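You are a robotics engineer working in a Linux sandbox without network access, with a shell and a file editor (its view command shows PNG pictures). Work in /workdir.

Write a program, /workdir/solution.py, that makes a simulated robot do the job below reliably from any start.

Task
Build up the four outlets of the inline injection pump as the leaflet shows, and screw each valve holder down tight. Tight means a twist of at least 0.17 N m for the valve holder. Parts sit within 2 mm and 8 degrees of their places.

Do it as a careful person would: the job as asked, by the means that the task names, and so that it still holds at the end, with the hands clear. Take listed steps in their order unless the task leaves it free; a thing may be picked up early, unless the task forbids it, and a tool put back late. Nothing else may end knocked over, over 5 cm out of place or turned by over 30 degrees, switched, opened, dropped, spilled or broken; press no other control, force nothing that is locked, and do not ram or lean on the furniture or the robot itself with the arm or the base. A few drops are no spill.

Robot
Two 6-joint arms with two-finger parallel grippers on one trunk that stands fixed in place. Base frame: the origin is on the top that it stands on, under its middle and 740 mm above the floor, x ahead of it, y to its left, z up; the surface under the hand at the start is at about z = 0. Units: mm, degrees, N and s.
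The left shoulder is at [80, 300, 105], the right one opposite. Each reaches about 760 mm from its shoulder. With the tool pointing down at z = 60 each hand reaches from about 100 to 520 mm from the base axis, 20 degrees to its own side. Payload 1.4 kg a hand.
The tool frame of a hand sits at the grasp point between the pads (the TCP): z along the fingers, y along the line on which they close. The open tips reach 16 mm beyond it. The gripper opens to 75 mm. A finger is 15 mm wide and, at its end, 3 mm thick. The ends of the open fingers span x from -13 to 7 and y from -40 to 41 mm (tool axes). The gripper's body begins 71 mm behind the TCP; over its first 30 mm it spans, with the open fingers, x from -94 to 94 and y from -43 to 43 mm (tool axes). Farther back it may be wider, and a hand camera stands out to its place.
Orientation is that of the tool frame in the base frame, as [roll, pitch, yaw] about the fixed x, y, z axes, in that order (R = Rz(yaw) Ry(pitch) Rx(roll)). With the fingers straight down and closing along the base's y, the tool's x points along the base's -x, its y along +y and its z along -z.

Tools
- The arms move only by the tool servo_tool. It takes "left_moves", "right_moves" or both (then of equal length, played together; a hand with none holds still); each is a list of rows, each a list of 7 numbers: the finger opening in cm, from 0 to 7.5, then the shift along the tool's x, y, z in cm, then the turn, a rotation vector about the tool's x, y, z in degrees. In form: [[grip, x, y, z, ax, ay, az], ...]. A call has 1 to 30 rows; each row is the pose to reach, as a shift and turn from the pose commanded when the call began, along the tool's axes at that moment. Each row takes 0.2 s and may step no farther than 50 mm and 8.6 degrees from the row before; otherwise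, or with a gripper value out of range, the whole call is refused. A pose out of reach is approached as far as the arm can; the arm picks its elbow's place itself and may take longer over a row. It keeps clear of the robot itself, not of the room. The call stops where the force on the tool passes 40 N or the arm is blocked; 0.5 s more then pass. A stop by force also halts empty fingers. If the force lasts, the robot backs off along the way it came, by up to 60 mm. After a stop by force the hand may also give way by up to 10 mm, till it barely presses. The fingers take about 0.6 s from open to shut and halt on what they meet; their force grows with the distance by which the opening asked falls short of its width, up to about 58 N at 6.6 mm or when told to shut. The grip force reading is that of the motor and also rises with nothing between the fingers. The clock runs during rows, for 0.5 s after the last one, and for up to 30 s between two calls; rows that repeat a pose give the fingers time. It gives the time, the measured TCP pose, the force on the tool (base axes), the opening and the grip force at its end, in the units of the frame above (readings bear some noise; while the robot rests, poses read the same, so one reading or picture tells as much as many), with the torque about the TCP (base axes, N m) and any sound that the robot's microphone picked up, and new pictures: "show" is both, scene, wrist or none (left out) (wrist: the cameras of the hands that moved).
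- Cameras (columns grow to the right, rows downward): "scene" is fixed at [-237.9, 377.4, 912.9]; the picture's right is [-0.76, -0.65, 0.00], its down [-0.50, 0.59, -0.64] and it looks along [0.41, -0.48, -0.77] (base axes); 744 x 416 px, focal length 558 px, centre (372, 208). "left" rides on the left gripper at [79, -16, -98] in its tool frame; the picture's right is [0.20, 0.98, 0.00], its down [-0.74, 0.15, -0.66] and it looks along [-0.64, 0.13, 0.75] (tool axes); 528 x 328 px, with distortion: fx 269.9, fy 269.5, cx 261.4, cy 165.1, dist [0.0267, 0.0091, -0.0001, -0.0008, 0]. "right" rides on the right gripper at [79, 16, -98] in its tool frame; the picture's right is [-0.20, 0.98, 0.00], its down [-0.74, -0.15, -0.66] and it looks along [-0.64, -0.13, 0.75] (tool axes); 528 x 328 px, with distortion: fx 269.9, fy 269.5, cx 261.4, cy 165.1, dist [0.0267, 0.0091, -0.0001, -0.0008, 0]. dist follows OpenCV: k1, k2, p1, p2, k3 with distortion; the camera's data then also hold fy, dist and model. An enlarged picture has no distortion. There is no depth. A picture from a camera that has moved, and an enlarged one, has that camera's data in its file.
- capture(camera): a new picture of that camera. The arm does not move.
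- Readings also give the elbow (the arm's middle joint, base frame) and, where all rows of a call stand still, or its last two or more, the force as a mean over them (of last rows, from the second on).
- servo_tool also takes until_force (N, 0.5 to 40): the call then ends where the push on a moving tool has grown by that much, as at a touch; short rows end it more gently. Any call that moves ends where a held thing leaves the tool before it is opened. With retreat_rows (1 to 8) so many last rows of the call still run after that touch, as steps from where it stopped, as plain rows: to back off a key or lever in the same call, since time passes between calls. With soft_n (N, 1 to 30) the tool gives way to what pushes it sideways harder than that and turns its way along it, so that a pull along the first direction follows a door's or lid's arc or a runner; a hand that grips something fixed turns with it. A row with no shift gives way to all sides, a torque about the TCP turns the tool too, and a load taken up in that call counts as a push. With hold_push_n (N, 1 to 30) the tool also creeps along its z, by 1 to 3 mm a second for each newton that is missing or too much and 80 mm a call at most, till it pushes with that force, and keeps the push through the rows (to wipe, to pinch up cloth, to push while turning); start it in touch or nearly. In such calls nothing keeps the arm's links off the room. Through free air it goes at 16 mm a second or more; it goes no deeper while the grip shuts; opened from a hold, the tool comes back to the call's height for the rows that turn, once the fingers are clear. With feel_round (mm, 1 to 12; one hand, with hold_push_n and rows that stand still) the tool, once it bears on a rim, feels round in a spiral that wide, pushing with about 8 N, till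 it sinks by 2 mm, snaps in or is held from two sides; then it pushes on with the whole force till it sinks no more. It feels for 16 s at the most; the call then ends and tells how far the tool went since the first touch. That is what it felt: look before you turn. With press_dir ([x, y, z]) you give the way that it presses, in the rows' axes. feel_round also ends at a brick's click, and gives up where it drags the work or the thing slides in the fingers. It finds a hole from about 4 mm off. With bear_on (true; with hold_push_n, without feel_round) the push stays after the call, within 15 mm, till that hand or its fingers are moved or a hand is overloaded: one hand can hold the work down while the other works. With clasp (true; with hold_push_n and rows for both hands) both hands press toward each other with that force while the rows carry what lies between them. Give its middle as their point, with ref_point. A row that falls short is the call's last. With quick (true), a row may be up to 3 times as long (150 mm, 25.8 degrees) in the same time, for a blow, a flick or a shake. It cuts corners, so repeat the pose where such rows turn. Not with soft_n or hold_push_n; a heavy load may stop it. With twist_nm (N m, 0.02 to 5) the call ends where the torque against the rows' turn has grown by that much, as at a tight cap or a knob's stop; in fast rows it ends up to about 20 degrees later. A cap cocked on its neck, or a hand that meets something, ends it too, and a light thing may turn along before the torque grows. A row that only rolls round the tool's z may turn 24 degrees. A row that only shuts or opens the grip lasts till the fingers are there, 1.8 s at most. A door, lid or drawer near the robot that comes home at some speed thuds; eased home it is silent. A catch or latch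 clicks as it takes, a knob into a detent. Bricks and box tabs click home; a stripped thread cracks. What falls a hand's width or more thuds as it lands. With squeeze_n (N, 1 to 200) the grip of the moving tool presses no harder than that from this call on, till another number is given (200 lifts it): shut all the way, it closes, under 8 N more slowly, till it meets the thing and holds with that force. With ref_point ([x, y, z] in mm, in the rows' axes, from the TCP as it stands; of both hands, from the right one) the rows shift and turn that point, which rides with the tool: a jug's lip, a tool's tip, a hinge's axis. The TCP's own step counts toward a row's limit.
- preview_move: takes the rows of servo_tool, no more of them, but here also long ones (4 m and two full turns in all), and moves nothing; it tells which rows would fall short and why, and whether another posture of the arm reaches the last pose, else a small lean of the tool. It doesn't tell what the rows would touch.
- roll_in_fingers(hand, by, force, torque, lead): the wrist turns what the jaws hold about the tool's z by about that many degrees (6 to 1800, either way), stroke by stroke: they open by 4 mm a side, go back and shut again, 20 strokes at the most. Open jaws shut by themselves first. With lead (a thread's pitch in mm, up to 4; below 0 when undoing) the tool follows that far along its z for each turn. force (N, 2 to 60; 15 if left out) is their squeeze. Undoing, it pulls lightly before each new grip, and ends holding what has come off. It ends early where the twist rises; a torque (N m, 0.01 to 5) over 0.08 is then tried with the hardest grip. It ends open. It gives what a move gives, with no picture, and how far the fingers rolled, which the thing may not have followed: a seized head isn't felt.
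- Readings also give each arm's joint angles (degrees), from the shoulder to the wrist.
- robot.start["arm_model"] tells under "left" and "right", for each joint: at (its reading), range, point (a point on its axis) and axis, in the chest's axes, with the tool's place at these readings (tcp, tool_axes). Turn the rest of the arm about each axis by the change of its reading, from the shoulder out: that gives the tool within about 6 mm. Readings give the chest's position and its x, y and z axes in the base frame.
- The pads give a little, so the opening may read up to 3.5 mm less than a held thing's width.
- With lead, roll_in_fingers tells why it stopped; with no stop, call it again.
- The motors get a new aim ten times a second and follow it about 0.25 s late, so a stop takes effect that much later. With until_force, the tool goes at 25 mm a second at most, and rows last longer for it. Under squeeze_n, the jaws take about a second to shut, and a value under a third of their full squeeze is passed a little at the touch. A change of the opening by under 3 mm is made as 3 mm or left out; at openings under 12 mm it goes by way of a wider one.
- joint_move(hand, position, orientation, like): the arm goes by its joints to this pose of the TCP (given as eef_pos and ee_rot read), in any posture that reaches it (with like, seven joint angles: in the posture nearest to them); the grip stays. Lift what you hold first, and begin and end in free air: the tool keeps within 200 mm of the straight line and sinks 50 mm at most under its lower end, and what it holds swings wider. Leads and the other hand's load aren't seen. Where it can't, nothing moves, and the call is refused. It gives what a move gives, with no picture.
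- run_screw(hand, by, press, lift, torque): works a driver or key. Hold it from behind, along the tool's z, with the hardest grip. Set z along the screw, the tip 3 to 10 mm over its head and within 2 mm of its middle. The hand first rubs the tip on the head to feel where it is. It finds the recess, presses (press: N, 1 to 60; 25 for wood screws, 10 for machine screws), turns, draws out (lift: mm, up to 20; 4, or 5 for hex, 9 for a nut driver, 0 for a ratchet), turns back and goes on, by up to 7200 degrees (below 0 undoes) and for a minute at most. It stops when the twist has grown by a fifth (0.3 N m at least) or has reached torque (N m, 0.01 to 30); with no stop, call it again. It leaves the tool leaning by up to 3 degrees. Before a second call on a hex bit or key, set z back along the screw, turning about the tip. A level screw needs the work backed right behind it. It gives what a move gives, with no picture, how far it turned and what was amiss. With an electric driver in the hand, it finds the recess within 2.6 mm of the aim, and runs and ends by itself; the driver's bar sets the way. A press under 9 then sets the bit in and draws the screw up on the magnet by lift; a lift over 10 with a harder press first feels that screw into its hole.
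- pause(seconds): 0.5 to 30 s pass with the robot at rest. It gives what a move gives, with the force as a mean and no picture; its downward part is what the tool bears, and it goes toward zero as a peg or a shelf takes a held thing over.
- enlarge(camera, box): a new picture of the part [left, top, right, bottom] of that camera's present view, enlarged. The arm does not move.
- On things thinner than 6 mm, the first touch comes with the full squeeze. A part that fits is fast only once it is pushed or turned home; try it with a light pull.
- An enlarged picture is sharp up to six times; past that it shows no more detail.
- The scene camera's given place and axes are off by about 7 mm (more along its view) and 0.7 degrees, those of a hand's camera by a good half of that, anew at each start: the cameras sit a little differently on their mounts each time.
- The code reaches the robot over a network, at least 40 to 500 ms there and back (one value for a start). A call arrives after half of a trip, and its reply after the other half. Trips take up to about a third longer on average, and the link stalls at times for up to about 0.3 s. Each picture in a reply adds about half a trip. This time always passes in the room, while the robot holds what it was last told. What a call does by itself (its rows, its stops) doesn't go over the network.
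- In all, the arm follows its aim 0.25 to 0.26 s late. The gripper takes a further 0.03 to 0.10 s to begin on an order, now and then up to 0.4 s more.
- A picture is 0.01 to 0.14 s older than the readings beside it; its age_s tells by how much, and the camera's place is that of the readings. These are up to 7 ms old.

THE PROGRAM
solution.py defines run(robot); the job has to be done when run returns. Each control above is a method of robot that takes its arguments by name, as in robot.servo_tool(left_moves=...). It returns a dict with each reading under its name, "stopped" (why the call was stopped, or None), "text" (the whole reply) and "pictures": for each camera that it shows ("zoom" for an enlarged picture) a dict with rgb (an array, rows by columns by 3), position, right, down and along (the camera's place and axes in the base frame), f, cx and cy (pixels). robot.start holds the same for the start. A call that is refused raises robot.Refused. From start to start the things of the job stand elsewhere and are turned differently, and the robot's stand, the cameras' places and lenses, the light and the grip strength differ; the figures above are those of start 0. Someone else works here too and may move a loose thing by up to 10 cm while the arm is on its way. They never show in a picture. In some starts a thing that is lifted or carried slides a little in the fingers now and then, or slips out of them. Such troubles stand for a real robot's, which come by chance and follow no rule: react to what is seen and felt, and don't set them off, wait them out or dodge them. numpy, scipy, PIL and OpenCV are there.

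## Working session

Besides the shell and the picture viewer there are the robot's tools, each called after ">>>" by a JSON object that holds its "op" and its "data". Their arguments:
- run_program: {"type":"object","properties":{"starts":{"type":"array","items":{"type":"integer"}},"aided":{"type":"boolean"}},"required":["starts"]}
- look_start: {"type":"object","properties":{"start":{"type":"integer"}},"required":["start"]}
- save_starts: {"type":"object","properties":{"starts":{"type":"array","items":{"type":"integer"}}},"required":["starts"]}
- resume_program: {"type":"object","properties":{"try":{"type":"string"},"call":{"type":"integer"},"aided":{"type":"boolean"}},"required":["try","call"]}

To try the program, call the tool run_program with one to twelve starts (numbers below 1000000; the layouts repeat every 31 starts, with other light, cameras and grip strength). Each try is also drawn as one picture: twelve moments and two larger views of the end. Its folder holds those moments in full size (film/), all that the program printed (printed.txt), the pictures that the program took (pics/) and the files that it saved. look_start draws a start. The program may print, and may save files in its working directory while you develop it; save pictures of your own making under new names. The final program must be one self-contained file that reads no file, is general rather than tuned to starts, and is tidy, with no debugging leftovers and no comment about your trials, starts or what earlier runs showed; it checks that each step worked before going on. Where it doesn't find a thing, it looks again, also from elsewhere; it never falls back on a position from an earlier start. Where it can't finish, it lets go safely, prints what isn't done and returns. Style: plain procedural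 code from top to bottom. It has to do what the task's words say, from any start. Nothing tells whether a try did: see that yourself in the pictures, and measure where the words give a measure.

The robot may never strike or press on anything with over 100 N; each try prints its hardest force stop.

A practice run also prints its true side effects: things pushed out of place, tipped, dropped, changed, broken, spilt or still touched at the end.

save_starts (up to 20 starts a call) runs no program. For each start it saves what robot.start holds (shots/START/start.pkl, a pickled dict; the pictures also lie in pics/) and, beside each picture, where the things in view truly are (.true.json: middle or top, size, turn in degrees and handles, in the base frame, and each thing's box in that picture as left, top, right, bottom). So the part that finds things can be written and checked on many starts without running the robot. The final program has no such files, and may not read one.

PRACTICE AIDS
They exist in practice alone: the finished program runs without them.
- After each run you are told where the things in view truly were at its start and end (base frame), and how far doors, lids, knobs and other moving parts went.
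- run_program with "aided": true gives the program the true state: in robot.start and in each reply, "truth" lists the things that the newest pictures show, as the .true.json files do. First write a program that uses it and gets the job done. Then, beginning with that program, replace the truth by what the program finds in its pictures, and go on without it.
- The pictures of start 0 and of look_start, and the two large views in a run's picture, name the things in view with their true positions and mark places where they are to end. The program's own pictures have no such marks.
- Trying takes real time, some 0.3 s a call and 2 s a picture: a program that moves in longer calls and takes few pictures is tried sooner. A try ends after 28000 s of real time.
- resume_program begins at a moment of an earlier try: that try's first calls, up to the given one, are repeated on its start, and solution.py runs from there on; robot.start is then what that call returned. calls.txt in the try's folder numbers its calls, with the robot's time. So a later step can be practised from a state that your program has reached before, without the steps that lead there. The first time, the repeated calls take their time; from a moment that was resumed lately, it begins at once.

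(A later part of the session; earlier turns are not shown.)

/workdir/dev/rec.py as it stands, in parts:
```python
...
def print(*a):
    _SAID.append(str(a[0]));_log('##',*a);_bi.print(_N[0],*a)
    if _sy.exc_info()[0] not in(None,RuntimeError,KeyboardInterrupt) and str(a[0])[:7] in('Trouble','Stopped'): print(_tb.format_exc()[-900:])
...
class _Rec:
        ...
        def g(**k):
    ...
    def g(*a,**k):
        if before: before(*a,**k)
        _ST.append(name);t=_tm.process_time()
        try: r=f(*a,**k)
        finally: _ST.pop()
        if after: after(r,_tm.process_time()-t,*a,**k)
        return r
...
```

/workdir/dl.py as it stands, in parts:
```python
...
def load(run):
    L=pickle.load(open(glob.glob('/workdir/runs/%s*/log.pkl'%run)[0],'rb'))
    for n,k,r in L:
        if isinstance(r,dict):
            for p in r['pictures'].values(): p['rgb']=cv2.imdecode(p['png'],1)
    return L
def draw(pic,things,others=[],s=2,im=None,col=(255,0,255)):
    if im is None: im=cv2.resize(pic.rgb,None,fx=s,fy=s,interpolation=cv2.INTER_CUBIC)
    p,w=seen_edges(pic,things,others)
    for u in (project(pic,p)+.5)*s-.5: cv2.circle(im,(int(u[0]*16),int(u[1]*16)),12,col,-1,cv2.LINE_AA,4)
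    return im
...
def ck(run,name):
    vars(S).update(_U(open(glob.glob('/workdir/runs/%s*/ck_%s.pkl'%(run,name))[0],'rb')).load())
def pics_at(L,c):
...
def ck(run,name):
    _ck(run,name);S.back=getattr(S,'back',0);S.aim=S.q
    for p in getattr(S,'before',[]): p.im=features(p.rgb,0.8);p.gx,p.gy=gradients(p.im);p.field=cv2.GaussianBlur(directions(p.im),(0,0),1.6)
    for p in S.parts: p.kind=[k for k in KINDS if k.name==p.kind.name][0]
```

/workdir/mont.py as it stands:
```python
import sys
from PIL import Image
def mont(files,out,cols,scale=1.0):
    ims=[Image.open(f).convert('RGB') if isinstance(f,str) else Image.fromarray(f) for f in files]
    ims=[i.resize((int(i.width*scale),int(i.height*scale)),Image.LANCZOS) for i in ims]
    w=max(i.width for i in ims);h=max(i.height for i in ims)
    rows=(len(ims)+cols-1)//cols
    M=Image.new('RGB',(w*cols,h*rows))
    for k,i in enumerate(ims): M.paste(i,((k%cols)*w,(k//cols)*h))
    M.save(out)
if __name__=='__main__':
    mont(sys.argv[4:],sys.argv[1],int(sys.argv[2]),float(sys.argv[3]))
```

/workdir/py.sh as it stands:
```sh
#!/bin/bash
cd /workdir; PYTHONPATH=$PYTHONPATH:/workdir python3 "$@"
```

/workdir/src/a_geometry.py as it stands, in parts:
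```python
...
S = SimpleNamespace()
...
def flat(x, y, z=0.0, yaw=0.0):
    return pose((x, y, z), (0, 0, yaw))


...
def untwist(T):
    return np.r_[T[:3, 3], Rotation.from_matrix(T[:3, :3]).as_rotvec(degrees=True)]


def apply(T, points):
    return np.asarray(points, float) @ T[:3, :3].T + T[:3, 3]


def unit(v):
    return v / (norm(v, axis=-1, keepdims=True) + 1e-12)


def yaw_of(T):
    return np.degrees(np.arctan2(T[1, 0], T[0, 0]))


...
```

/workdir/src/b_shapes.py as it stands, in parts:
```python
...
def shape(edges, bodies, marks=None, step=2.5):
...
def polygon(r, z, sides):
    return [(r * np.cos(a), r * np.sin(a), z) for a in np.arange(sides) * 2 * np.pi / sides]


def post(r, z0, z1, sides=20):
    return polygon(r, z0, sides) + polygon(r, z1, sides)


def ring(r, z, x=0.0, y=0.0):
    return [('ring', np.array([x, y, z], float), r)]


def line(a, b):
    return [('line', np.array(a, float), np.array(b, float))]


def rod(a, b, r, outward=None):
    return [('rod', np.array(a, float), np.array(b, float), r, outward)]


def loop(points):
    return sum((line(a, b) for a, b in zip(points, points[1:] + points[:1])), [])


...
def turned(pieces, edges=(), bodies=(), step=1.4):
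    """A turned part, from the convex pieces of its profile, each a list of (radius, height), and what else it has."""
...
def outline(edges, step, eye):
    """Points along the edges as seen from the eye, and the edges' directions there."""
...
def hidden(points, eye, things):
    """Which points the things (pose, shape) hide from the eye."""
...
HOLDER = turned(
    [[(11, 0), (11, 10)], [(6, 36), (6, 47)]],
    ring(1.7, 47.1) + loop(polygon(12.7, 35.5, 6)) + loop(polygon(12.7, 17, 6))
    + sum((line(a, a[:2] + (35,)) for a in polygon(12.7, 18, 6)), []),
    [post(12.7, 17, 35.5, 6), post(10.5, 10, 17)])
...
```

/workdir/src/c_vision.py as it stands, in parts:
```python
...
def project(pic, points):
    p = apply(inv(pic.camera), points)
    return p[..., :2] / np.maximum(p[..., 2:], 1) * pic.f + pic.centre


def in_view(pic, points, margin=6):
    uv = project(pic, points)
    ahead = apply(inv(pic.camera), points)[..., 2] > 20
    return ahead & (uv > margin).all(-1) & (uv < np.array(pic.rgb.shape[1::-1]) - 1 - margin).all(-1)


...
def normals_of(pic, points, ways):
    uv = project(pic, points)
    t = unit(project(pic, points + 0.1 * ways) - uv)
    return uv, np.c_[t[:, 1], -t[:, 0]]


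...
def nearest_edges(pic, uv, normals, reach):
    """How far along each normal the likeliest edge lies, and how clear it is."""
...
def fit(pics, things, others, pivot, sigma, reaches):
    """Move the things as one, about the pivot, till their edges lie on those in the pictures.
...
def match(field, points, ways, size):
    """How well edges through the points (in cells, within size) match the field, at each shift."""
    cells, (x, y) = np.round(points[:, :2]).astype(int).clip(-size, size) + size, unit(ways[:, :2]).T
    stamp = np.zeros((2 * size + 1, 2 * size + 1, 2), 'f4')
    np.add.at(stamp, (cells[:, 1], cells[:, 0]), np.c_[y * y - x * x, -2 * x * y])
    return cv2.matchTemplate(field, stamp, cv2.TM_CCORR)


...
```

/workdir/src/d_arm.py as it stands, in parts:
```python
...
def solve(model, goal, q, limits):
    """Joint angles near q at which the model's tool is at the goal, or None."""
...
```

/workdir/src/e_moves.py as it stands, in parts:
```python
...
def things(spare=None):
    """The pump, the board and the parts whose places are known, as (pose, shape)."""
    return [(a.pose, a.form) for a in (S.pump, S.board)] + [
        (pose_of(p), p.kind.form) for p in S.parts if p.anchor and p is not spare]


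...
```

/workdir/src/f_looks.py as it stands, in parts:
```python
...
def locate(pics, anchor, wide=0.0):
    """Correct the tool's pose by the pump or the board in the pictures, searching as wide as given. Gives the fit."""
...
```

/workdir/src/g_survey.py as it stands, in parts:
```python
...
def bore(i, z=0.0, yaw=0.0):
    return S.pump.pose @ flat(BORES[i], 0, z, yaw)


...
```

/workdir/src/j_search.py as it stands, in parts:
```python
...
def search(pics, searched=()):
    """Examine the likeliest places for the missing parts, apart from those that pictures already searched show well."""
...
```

View /tmp/m1.png

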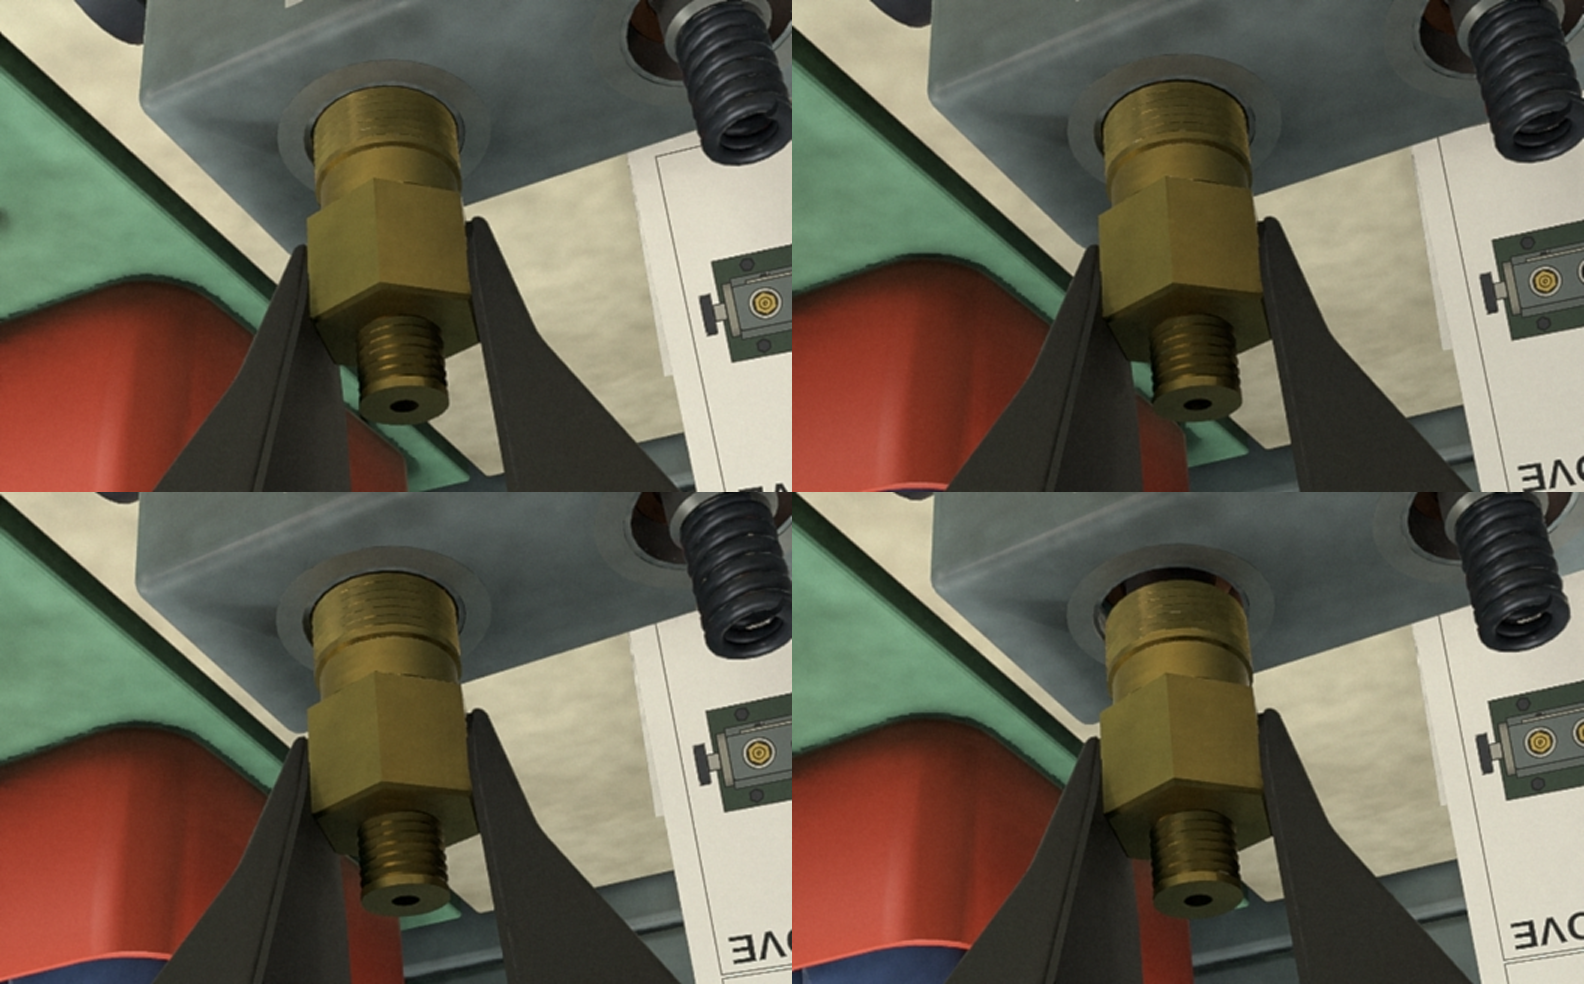

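```bash
cd /workdir && cat > t24.py <<'E'
from dl import *
import re
def make(p):
    return turned([[(p.r0,p.z0),(p.r0,p.z1)],[(p.rn,p.zn),(p.rn,p.H)]],
      ring(p.rh,p.H+.1)+loop(polygon(p.R,p.h1,6))+loop(polygon(p.R,p.h0,6))+sum((line((*a[:2],18),(*a[:2],35)) for a in polygon(p.R,18,6)),[])+ring(p.r2,p.z2)+rod((0,0,12.5),(0,0,16.5),p.r2),
      [post(p.R,p.h0,p.h1,6),post(p.r2-.05,p.z1,p.h0)])
P=dict(r0=11,z0=0,z1=10,rn=6,zn=36,H=47,rh=1.7,R=12.7,h1=35.5,h0=17,r2=10.5,z2=11.5)
def collect():
    D=[]
    for run,c in (('030_start3','692'),('030_start11','617')):
        L=load(run);ck(run,c);S.held=None;b=None;n=0
        for l in open('runs/%s/detail.txt'%run):
            m=re.search(r'PLAN valve holder bore (\d).*tilt',l)
            if m: b=int(m[1])
            m=re.match(r'\s*(\d+)    holder \[\s*(\S+)\s+(\S+)\s*\]',l)
            if not m: continue
            n+=1
            if n%4!=1: continue
            c=int(m[1]);c-=1
            while not L[c][2]['pictures'].get('right'): c-=1
            S.fix=np.eye(4);pics=pics_at(L,c)
            f=locate(pics,S.pump,3);f=locate(pics,S.pump);f=locate(pics,S.pump)
            if f.good: D.append((pics[1],bore(b,float(m[2]),float(m[3])),run,c,b,things()))
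        for l in open('runs/%s/detail.txt'%run):
            pass
    return D
if __name__=='__main__':
    D=collect();names=list(P);th=np.array([P[a] for a in names],float);th0=th.copy()
    form=lambda t:make(SimpleNamespace(**dict(zip(names,t))))
    def free(F):
        for pic,T0,run,c,b,oth in D:
            f=fit([pic],[(T0,F)],oth,flat(*apply(T0,(0,0,27)),yaw_of(T0)*0),(5,5,5,.2,.2,3),(1.5,1,.6,.4,.3,.3,.3))
            ray=unit(apply(T0,(0,0,27))-pic.camera[:3,3])
            print(run,c,b,f.x.round(1),'depth %.2f'%(f.x[:3]@ray),'ray z %.2f'%ray[2],round(f.score,2))
    free(HOLDER)
    poses=[d[1] for d in D]
    for it in range(6):
        F=form(th);Fs=[form(th+.01*e) for e in np.eye(len(th))];H=np.eye(len(th))*10;b=-10*(th-th0)
        for j,(pic,T0,run,c,bb,oth) in enumerate(D):
            sig=np.array((.15,.15,.15,.2,.2,3))
            f=fit([pic],[(poses[j],F)],oth,poses[j]@flat(0,0,27),sig*(.1,.1,1,1,1,1),(.5,.3));poses[j]=T=f.motion@poses[j]
            eye=apply(inv(T),pic.camera[:3,3]);p,w=outline(F.edges,F.step,eye);dp=[]
            for G in Fs:
                pp=outline(G.edges,G.step,eye)[0];dp.append((pp-p)/.01 if pp.shape==p.shape else 0*p)
            W=apply(T,p);keep=in_view(pic,W)&~hidden(W,pic.camera[:3,3],[(T,F)]+oth+pic.cover);W=W[keep]
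            uv,nr=normals_of(pic,W,(w@T[:3,:3].T)[keep]);off,wt=nearest_edges(pic,uv,nr,2.5);wt=wt/(1+off**2)
            pc=apply(inv(pic.camera),W);g=np.c_[nr,-(nr*pc[:,:2]).sum(1)/pc[:,2]]*pic.f/pc[:,2:]@pic.camera[:3,:3].T
            Jp=np.c_[g@T[:3,:3],np.radians(np.cross(W-T[:3,3],g))@T[:3,:3]];Jt=np.array([((d@T[:3,:3].T)[keep]*g).sum(1) for d in dp]).T
            A=Jp.T@(Jp*wt[:,None])+np.diag(1/np.square(sig))*4;B=Jp.T@(Jt*wt[:,None]);x0=untwist(inv(T0)@T);r=Jp.T@(wt*off)-x0/np.square(sig)*4*(1,1,1,1,1,0)
            H+=Jt.T@(Jt*wt[:,None])-B.T@np.linalg.solve(A,B);b+=Jt.T@(wt*off)-B.T@np.linalg.solve(A,r)
        th+=np.linalg.solve(H,b).clip(-.4,.4);print(dict(zip(names,th.round(2).tolist())))
    free(form(th));ims=[]
    for j in (0,len(D)//3,2*len(D)//3,-1):
        p=D[j][0];T=poses[j];u=project(p,apply(T,(0,0,24)));s=3;a=cv2.resize(p.rgb,None,fx=s,fy=s,interpolation=cv2.INTER_CUBIC);a=(255*(a/255.)**.6).astype('u1')
        im=draw(p,[(T,form(th))],D[j][5],s=s,im=a);im=draw(p,D[j][5][:1],[(T,form(th))]+D[j][5],s=s,im=im,col=(0,255,0));x,y=(u*s).astype(int);x0=max(0,x-240);y0=min(max(0,y-450),im.shape[0]-900);ims.append(im[y0:y0+900,x0:x0+480])
    mont(ims,'/tmp/m1.png',4,1)
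E
./py.sh t24.py
```

```text
030_start3 808 3 [ 0.9 -1.8 -0.8 -0.3 -0.  -0.1] depth 2.09 ray z -0.56 0.8
030_start3 842 3 [ 0.1 -0.3 -0.1  0.  -0.   0.2] depth 0.30 ray z -0.56 0.72
030_start3 876 3 [ 0.  -0.   0.1 -0.   0.3  0.3] depth -0.04 ray z -0.57 0.72
030_start3 911 3 [-0.  -0.1  0.1 -0.1  0.2  0.1] depth 0.01 ray z -0.55 0.71
030_start3 944 3 [ 1.1 -2.2 -1.1 -0.3 -0.1  0.5] depth 2.64 ray z -0.55 0.8
030_start3 977 3 [-0.   0.   0.1  0.   0.1  0.3] depth -0.06 ray z -0.56 0.71
030_start3 1348 2 [ 1.2 -1.8 -1.  -0.3 -0.2  0.4] depth 2.34 ray z -0.61 0.8
030_start3 1381 2 [ 0.4 -0.5 -0.1  0.  -0.   0.2] depth 0.58 ray z -0.61 0.71
030_start3 1416 2 [ 0.1 -0.4  0.  -0.1  0.2  0.2] depth 0.31 ray z -0.61 0.71
030_start3 1450 2 [-0.   0.   0.1  0.   0.1  0.3] depth -0.09 ray z -0.61 0.68
030_start3 1483 2 [-0.  -0.   0.1  0.   0.1  0.3] depth -0.05 ray z -0.61 0.7
030_start3 1559 1 [-0.  -0.   0.2  0.   0.2  0.4] depth -0.16 ray z -0.67 0.71
030_start3 1593 1 [ 0.2 -0.3 -0.   0.1  0.   0.1] depth 0.29 ray z -0.66 0.73
030_start3 1628 1 [-0.  -0.1  0.2  0.1  0.1  0.2] depth -0.05 ray z -0.67 0.72
030_start3 1662 1 [ 0.1 -0.2  0.   0.1  0.1  0.1] depth 0.10 ray z -0.67 0.71
030_start3 1695 1 [ 0.  -0.1  0.   0.   0.1  0.1] depth 0.09 ray z -0.67 0.71
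030_start3 1729 1 [ 0.1 -0.2  0.1  0.1  0.1  0.2] depth 0.08 ray z -0.67 0.7
030_start3 1850 0 [ 0.1 -0.3  0.1  0.2  0.1  0.1] depth 0.13 ray z -0.72 0.7
030_start3 1883 0 [-0.  -0.2  0.1  0.2  0.   0.2] depth 0.02 ray z -0.72 0.71
030_start3 1919 0 [ 0.5 -0.5 -0.3  0.1 -0.1  0.2] depth 0.73 ray z -0.72 0.7
030_start11 653 3 [-0.2 -0.   0.4 -0.1  0.2  0.2] depth -0.39 ray z -0.74 0.71
030_start11 685 3 [ 0.  -0.   0.1 -0.1  0.2  0.4] depth -0.05 ray z -0.74 0.71
030_start11 718 3 [ 0.  -0.   0.1 -0.   0.2  0.5] depth -0.07 ray z -0.74 0.71
030_start11 750 3 [-0.1 -0.1  0.2 -0.1  0.1  0.3] depth -0.26 ray z -0.74 0.71
030_start11 783 3 [-0.1 -0.1  0.2 -0.1  0.2  0.5] depth -0.20 ray z -0.73 0.68
030_start11 815 3 [ 0.  -0.1  0.1 -0.1  0.1  0.4] depth -0.10 ray z -0.73 0.69
030_start11 920 2 [ 0.2  0.  -0.1 -0.1  0.   0.5] depth 0.18 ray z -0.73 0.71
030_start11 952 2 [ 0.9  0.3 -0.6 -0.1 -0.2  0.9] depth 1.07 ray z -0.74 0.79
030_start11 984 2 [ 1.   0.3 -0.6 -0.1 -0.3  0.5] depth 1.21 ray z -0.73 0.79
030_start11 1016 2 [ 1.3  0.4 -0.8 -0.  -0.4  1.1] depth 1.48 ray z -0.73 0.77
030_start11 1048 2 [ 0.1 -0.  -0.  -0.2  0.1  0.8] depth 0.10 ray z -0.73 0.72
030_start11 1082 2 [ 0.3  0.1 -0.1 -0.2 -0.1  0.3] depth 0.28 ray z -0.73 0.69
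030_start11 1260 1 [ 0.1 -0.1  0.1 -0.1  0.1  0.6] depth -0.10 ray z -0.78 0.68
030_start11 1293 1 [ 0.1  0.   0.1 -0.1  0.   0.2] depth -0.08 ray z -0.78 0.68
030_start11 1325 1 [ 0.1 -0.  -0.1  0.   0.   0.7] depth 0.06 ray z -0.78 0.68
030_start11 1450 0 [-0.1 -0.4  0.2  0.   0.   0.2] depth -0.45 ray z -0.77 0.73
030_start11 1483 0 [-0.  -0.4  0.2  0.   0.  -0. ] depth -0.34 ray z -0.78 0.74
030_start11 1517 0 [ 0.1 -0.1  0.   0.1  0.   0. ] depth -0.05 ray z -0.78 0.73
{'r0': 11.0, 'z0': 0.02, 'z1': 10.13, 'rn': 5.94, 'zn': 36.25, 'H': 47.18, 'rh': 1.78, 'R': 12.7, 'h1': 35.6, 'h0': 17.04, 'r2': 10.38, 'z2': 11.78}
{'r0': 10.99, 'z0': 0.02, 'z1': 10.14, 'rn': 5.92, 'zn': 36.61, 'H': 47.2, 'rh': 1.81, 'R': 12.7, 'h1': 35.6, 'h0': 17.02, 'r2': 10.23, 'z2': 11.64}
{'r0': 10.99, 'z0': 0.02, 'z1': 10.13, 'rn': 5.92, 'zn': 36.8, 'H': 47.2, 'rh': 1.82, 'R': 12.7, 'h1': 35.59, 'h0': 16.96, 'r2': 10.21, 'z2': 11.62}
{'r0': 10.99, 'z0': 0.01, 'z1': 10.11, 'rn': 5.92, 'zn': 36.85, 'H': 47.2, 'rh': 1.82, 'R': 12.7, 'h1': 35.59, 'h0': 16.89, 'r2': 10.2, 'z2': 11.6}
{'r0': 10.99, 'z0': -0.0, 'z1': 10.1, 'rn': 5.92, 'zn': 36.86, 'H': 47.2, 'rh': 1.82, 'R': 12.7, 'h1': 35.59, 'h0': 16.81, 'r2': 10.2, 'z2': 11.6}
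{'r0': 10.98, 'z0': -0.0, 'z1': 10.1, 'rn': 5.92, 'zn': 36.86, 'H': 47.2, 'rh': 1.82, 'R': 12.7, 'h1': 35.59, 'h0': 16.75, 'r2': 10.2, 'z2': 11.6}
030_start3 808 3 [ 0.1 -0.2 -0.2  0.1  0.1  0.5] depth 0.23 ray z -0.56 0.75
030_start3 842 3 [ 0.1 -0.2 -0.2  0.1  0.   0.3] depth 0.33 ray z -0.56 0.76
030_start3 876 3 [-0.  -0.   0.  -0.   0.3  0.3] depth -0.04 ray z -0.57 0.75
030_start3 911 3 [-0.  -0.   0.   0.   0.1  0.5] depth -0.01 ray z -0.55 0.75
030_start3 944 3 [-0.  -0.1 -0.2  0.1  0.1  0.5] depth 0.17 ray z -0.55 0.78
030_start3 977 3 [-0.  -0.  -0.1  0.1  0.1  0.3] depth 0.09 ray z -0.56 0.77
030_start3 1348 2 [ 0.  -0.1 -0.1 -0.   0.1  0.2] depth 0.12 ray z -0.61 0.77
030_start3 1381 2 [-0.  -0.   0.1  0.   0.1  0. ] depth -0.03 ray z -0.61 0.76
030_start3 1416 2 [ 0.  -0.1  0.1 -0.   0.1  0.4] depth 0.03 ray z -0.61 0.79
030_start3 1450 2 [-0.   0.  -0.1  0.   0.1  0.3] depth 0.03 ray z -0.61 0.76
030_start3 1483 2 [ 0.  -0.1 -0.1  0.   0.1  0.3] depth 0.11 ray z -0.61 0.77
030_start3 1559 1 [ 0.1 -0.   0.   0.1  0.2  0.4] depth 0.03 ray z -0.67 0.75
030_start3 1593 1 [ 0.1 -0.2 -0.   0.   0.   0.1] depth 0.15 ray z -0.66 0.79
030_start3 1628 1 [ 0.  -0.1  0.   0.   0.   0.2] depth 0.07 ray z -0.67 0.79
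030_start3 1662 1 [ 0.1 -0.2 -0.1  0.   0.   0.1] depth 0.18 ray z -0.67 0.79
030_start3 1695 1 [ 0.1 -0.2 -0.2  0.  -0.   0.2] depth 0.26 ray z -0.67 0.78
030_start3 1729 1 [ 0.1 -0.2 -0.   0.   0.   0.2] depth 0.17 ray z -0.67 0.78
030_start3 1850 0 [-0.  -0.1  0.1  0.2 -0.1  0.2] depth -0.03 ray z -0.72 0.74
030_start3 1883 0 [-0.  -0.2 -0.   0.2 -0.1  0.2] depth 0.11 ray z -0.72 0.76
030_start3 1919 0 [ 0.  -0.1 -0.   0.1 -0.   0. ] depth 0.08 ray z -0.72 0.73
030_start11 653 3 [-0.2 -0.   0.3 -0.1  0.1  0.1] depth -0.36 ray z -0.74 0.76
030_start11 685 3 [-0.1 -0.1  0.1 -0.   0.1  0.3] depth -0.16 ray z -0.74 0.77
030_start11 718 3 [-0.2 -0.1  0.2 -0.   0.1  0.4] depth -0.25 ray z -0.74 0.76
030_start11 750 3 [-0.2 -0.1  0.2 -0.   0.1  0.1] depth -0.28 ray z -0.74 0.76
030_start11 783 3 [-0.1 -0.1  0.1 -0.   0.1  0.4] depth -0.15 ray z -0.73 0.74
030_start11 815 3 [-0.1 -0.1  0.2 -0.   0.1  0.5] depth -0.23 ray z -0.73 0.75
030_start11 920 2 [ 0.   0.  -0.   0.1 -0.1  0.5] depth 0.03 ray z -0.73 0.75
030_start11 952 2 [ 0.1  0.  -0.  -0.  -0.   0.8] depth 0.08 ray z -0.74 0.75
030_start11 984 2 [-0.   0.   0.   0.  -0.   0.7] depth -0.03 ray z -0.73 0.77
030_start11 1016 2 [ 0.   0.   0.1  0.  -0.1  1. ] depth -0.02 ray z -0.73 0.7
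030_start11 1048 2 [ 0.1 -0.  -0.1 -0.1  0.   0.9] depth 0.15 ray z -0.73 0.78
030_start11 1082 2 [-0.   0.   0.  -0.  -0.1  0.5] depth -0.03 ray z -0.73 0.74
030_start11 1260 1 [ 0.1 -0.1 -0.   0.1  0.1  0.7] depth -0.06 ray z -0.78 0.74
030_start11 1293 1 [ 0.1 -0.1  0.1  0.   0.1  0.2] depth -0.11 ray z -0.78 0.73
030_start11 1325 1 [ 0.1 -0.1 -0.   0.1  0.   0.6] depth -0.05 ray z -0.78 0.74
030_start11 1450 0 [-0.1 -0.5  0.2  0.1  0.   0.2] depth -0.48 ray z -0.77 0.77
030_start11 1483 0 [-0.1 -0.5  0.1  0.2  0.  -0. ] depth -0.40 ray z -0.78 0.77
030_start11 1517 0 [ 0.1 -0.2  0.1  0.2  0.1  0. ] depth -0.16 ray z -0.78 0.77
```

View /tmp/m1.png

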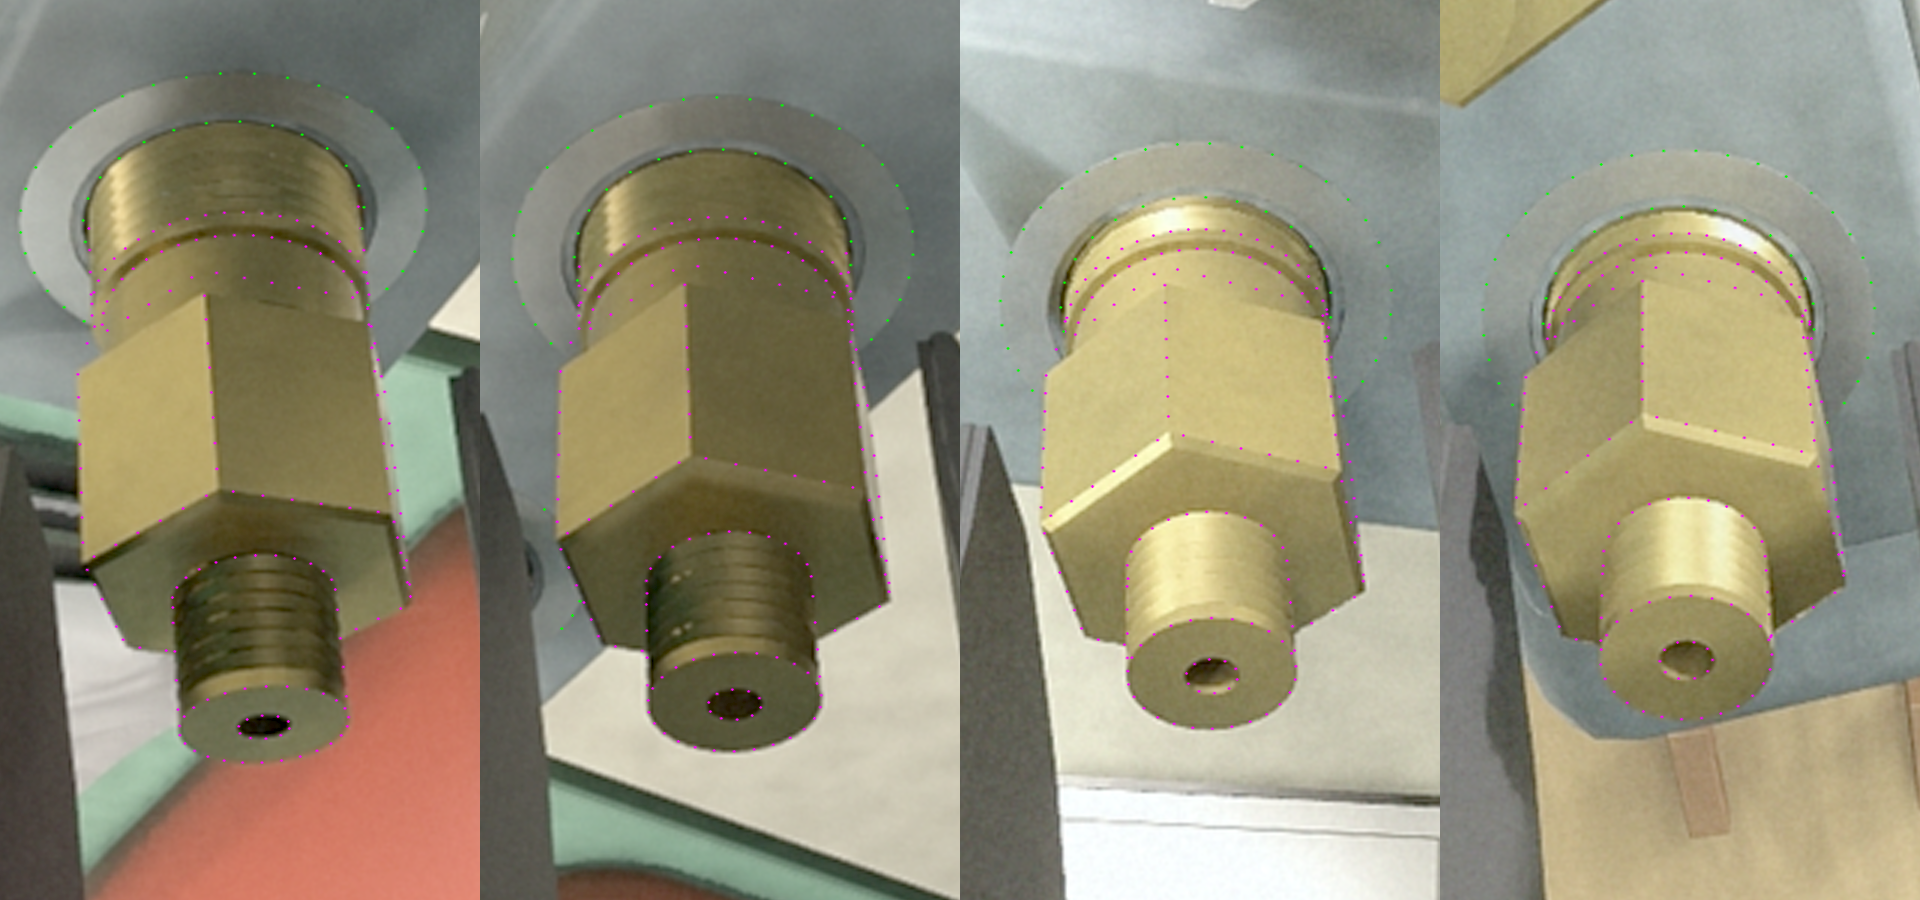

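```bash
cd /workdir && cat > /tmp/a.py <<'E'
from dl import *
L=load('030_start11')
a=L[58][2]['pictures']['zoom']['rgb'][80:270,170:320];b=L[62][2]['pictures']['zoom']['rgb'][50:240,190:380]
cv2.imwrite('/tmp/m2.png',np.hstack([cv2.resize(x,None,fx=5,fy=5,interpolation=cv2.INTER_CUBIC) for x in (a,b)])[...,::-1])
E
./py.sh /tmp/a.py
```

```text
(no output)
```

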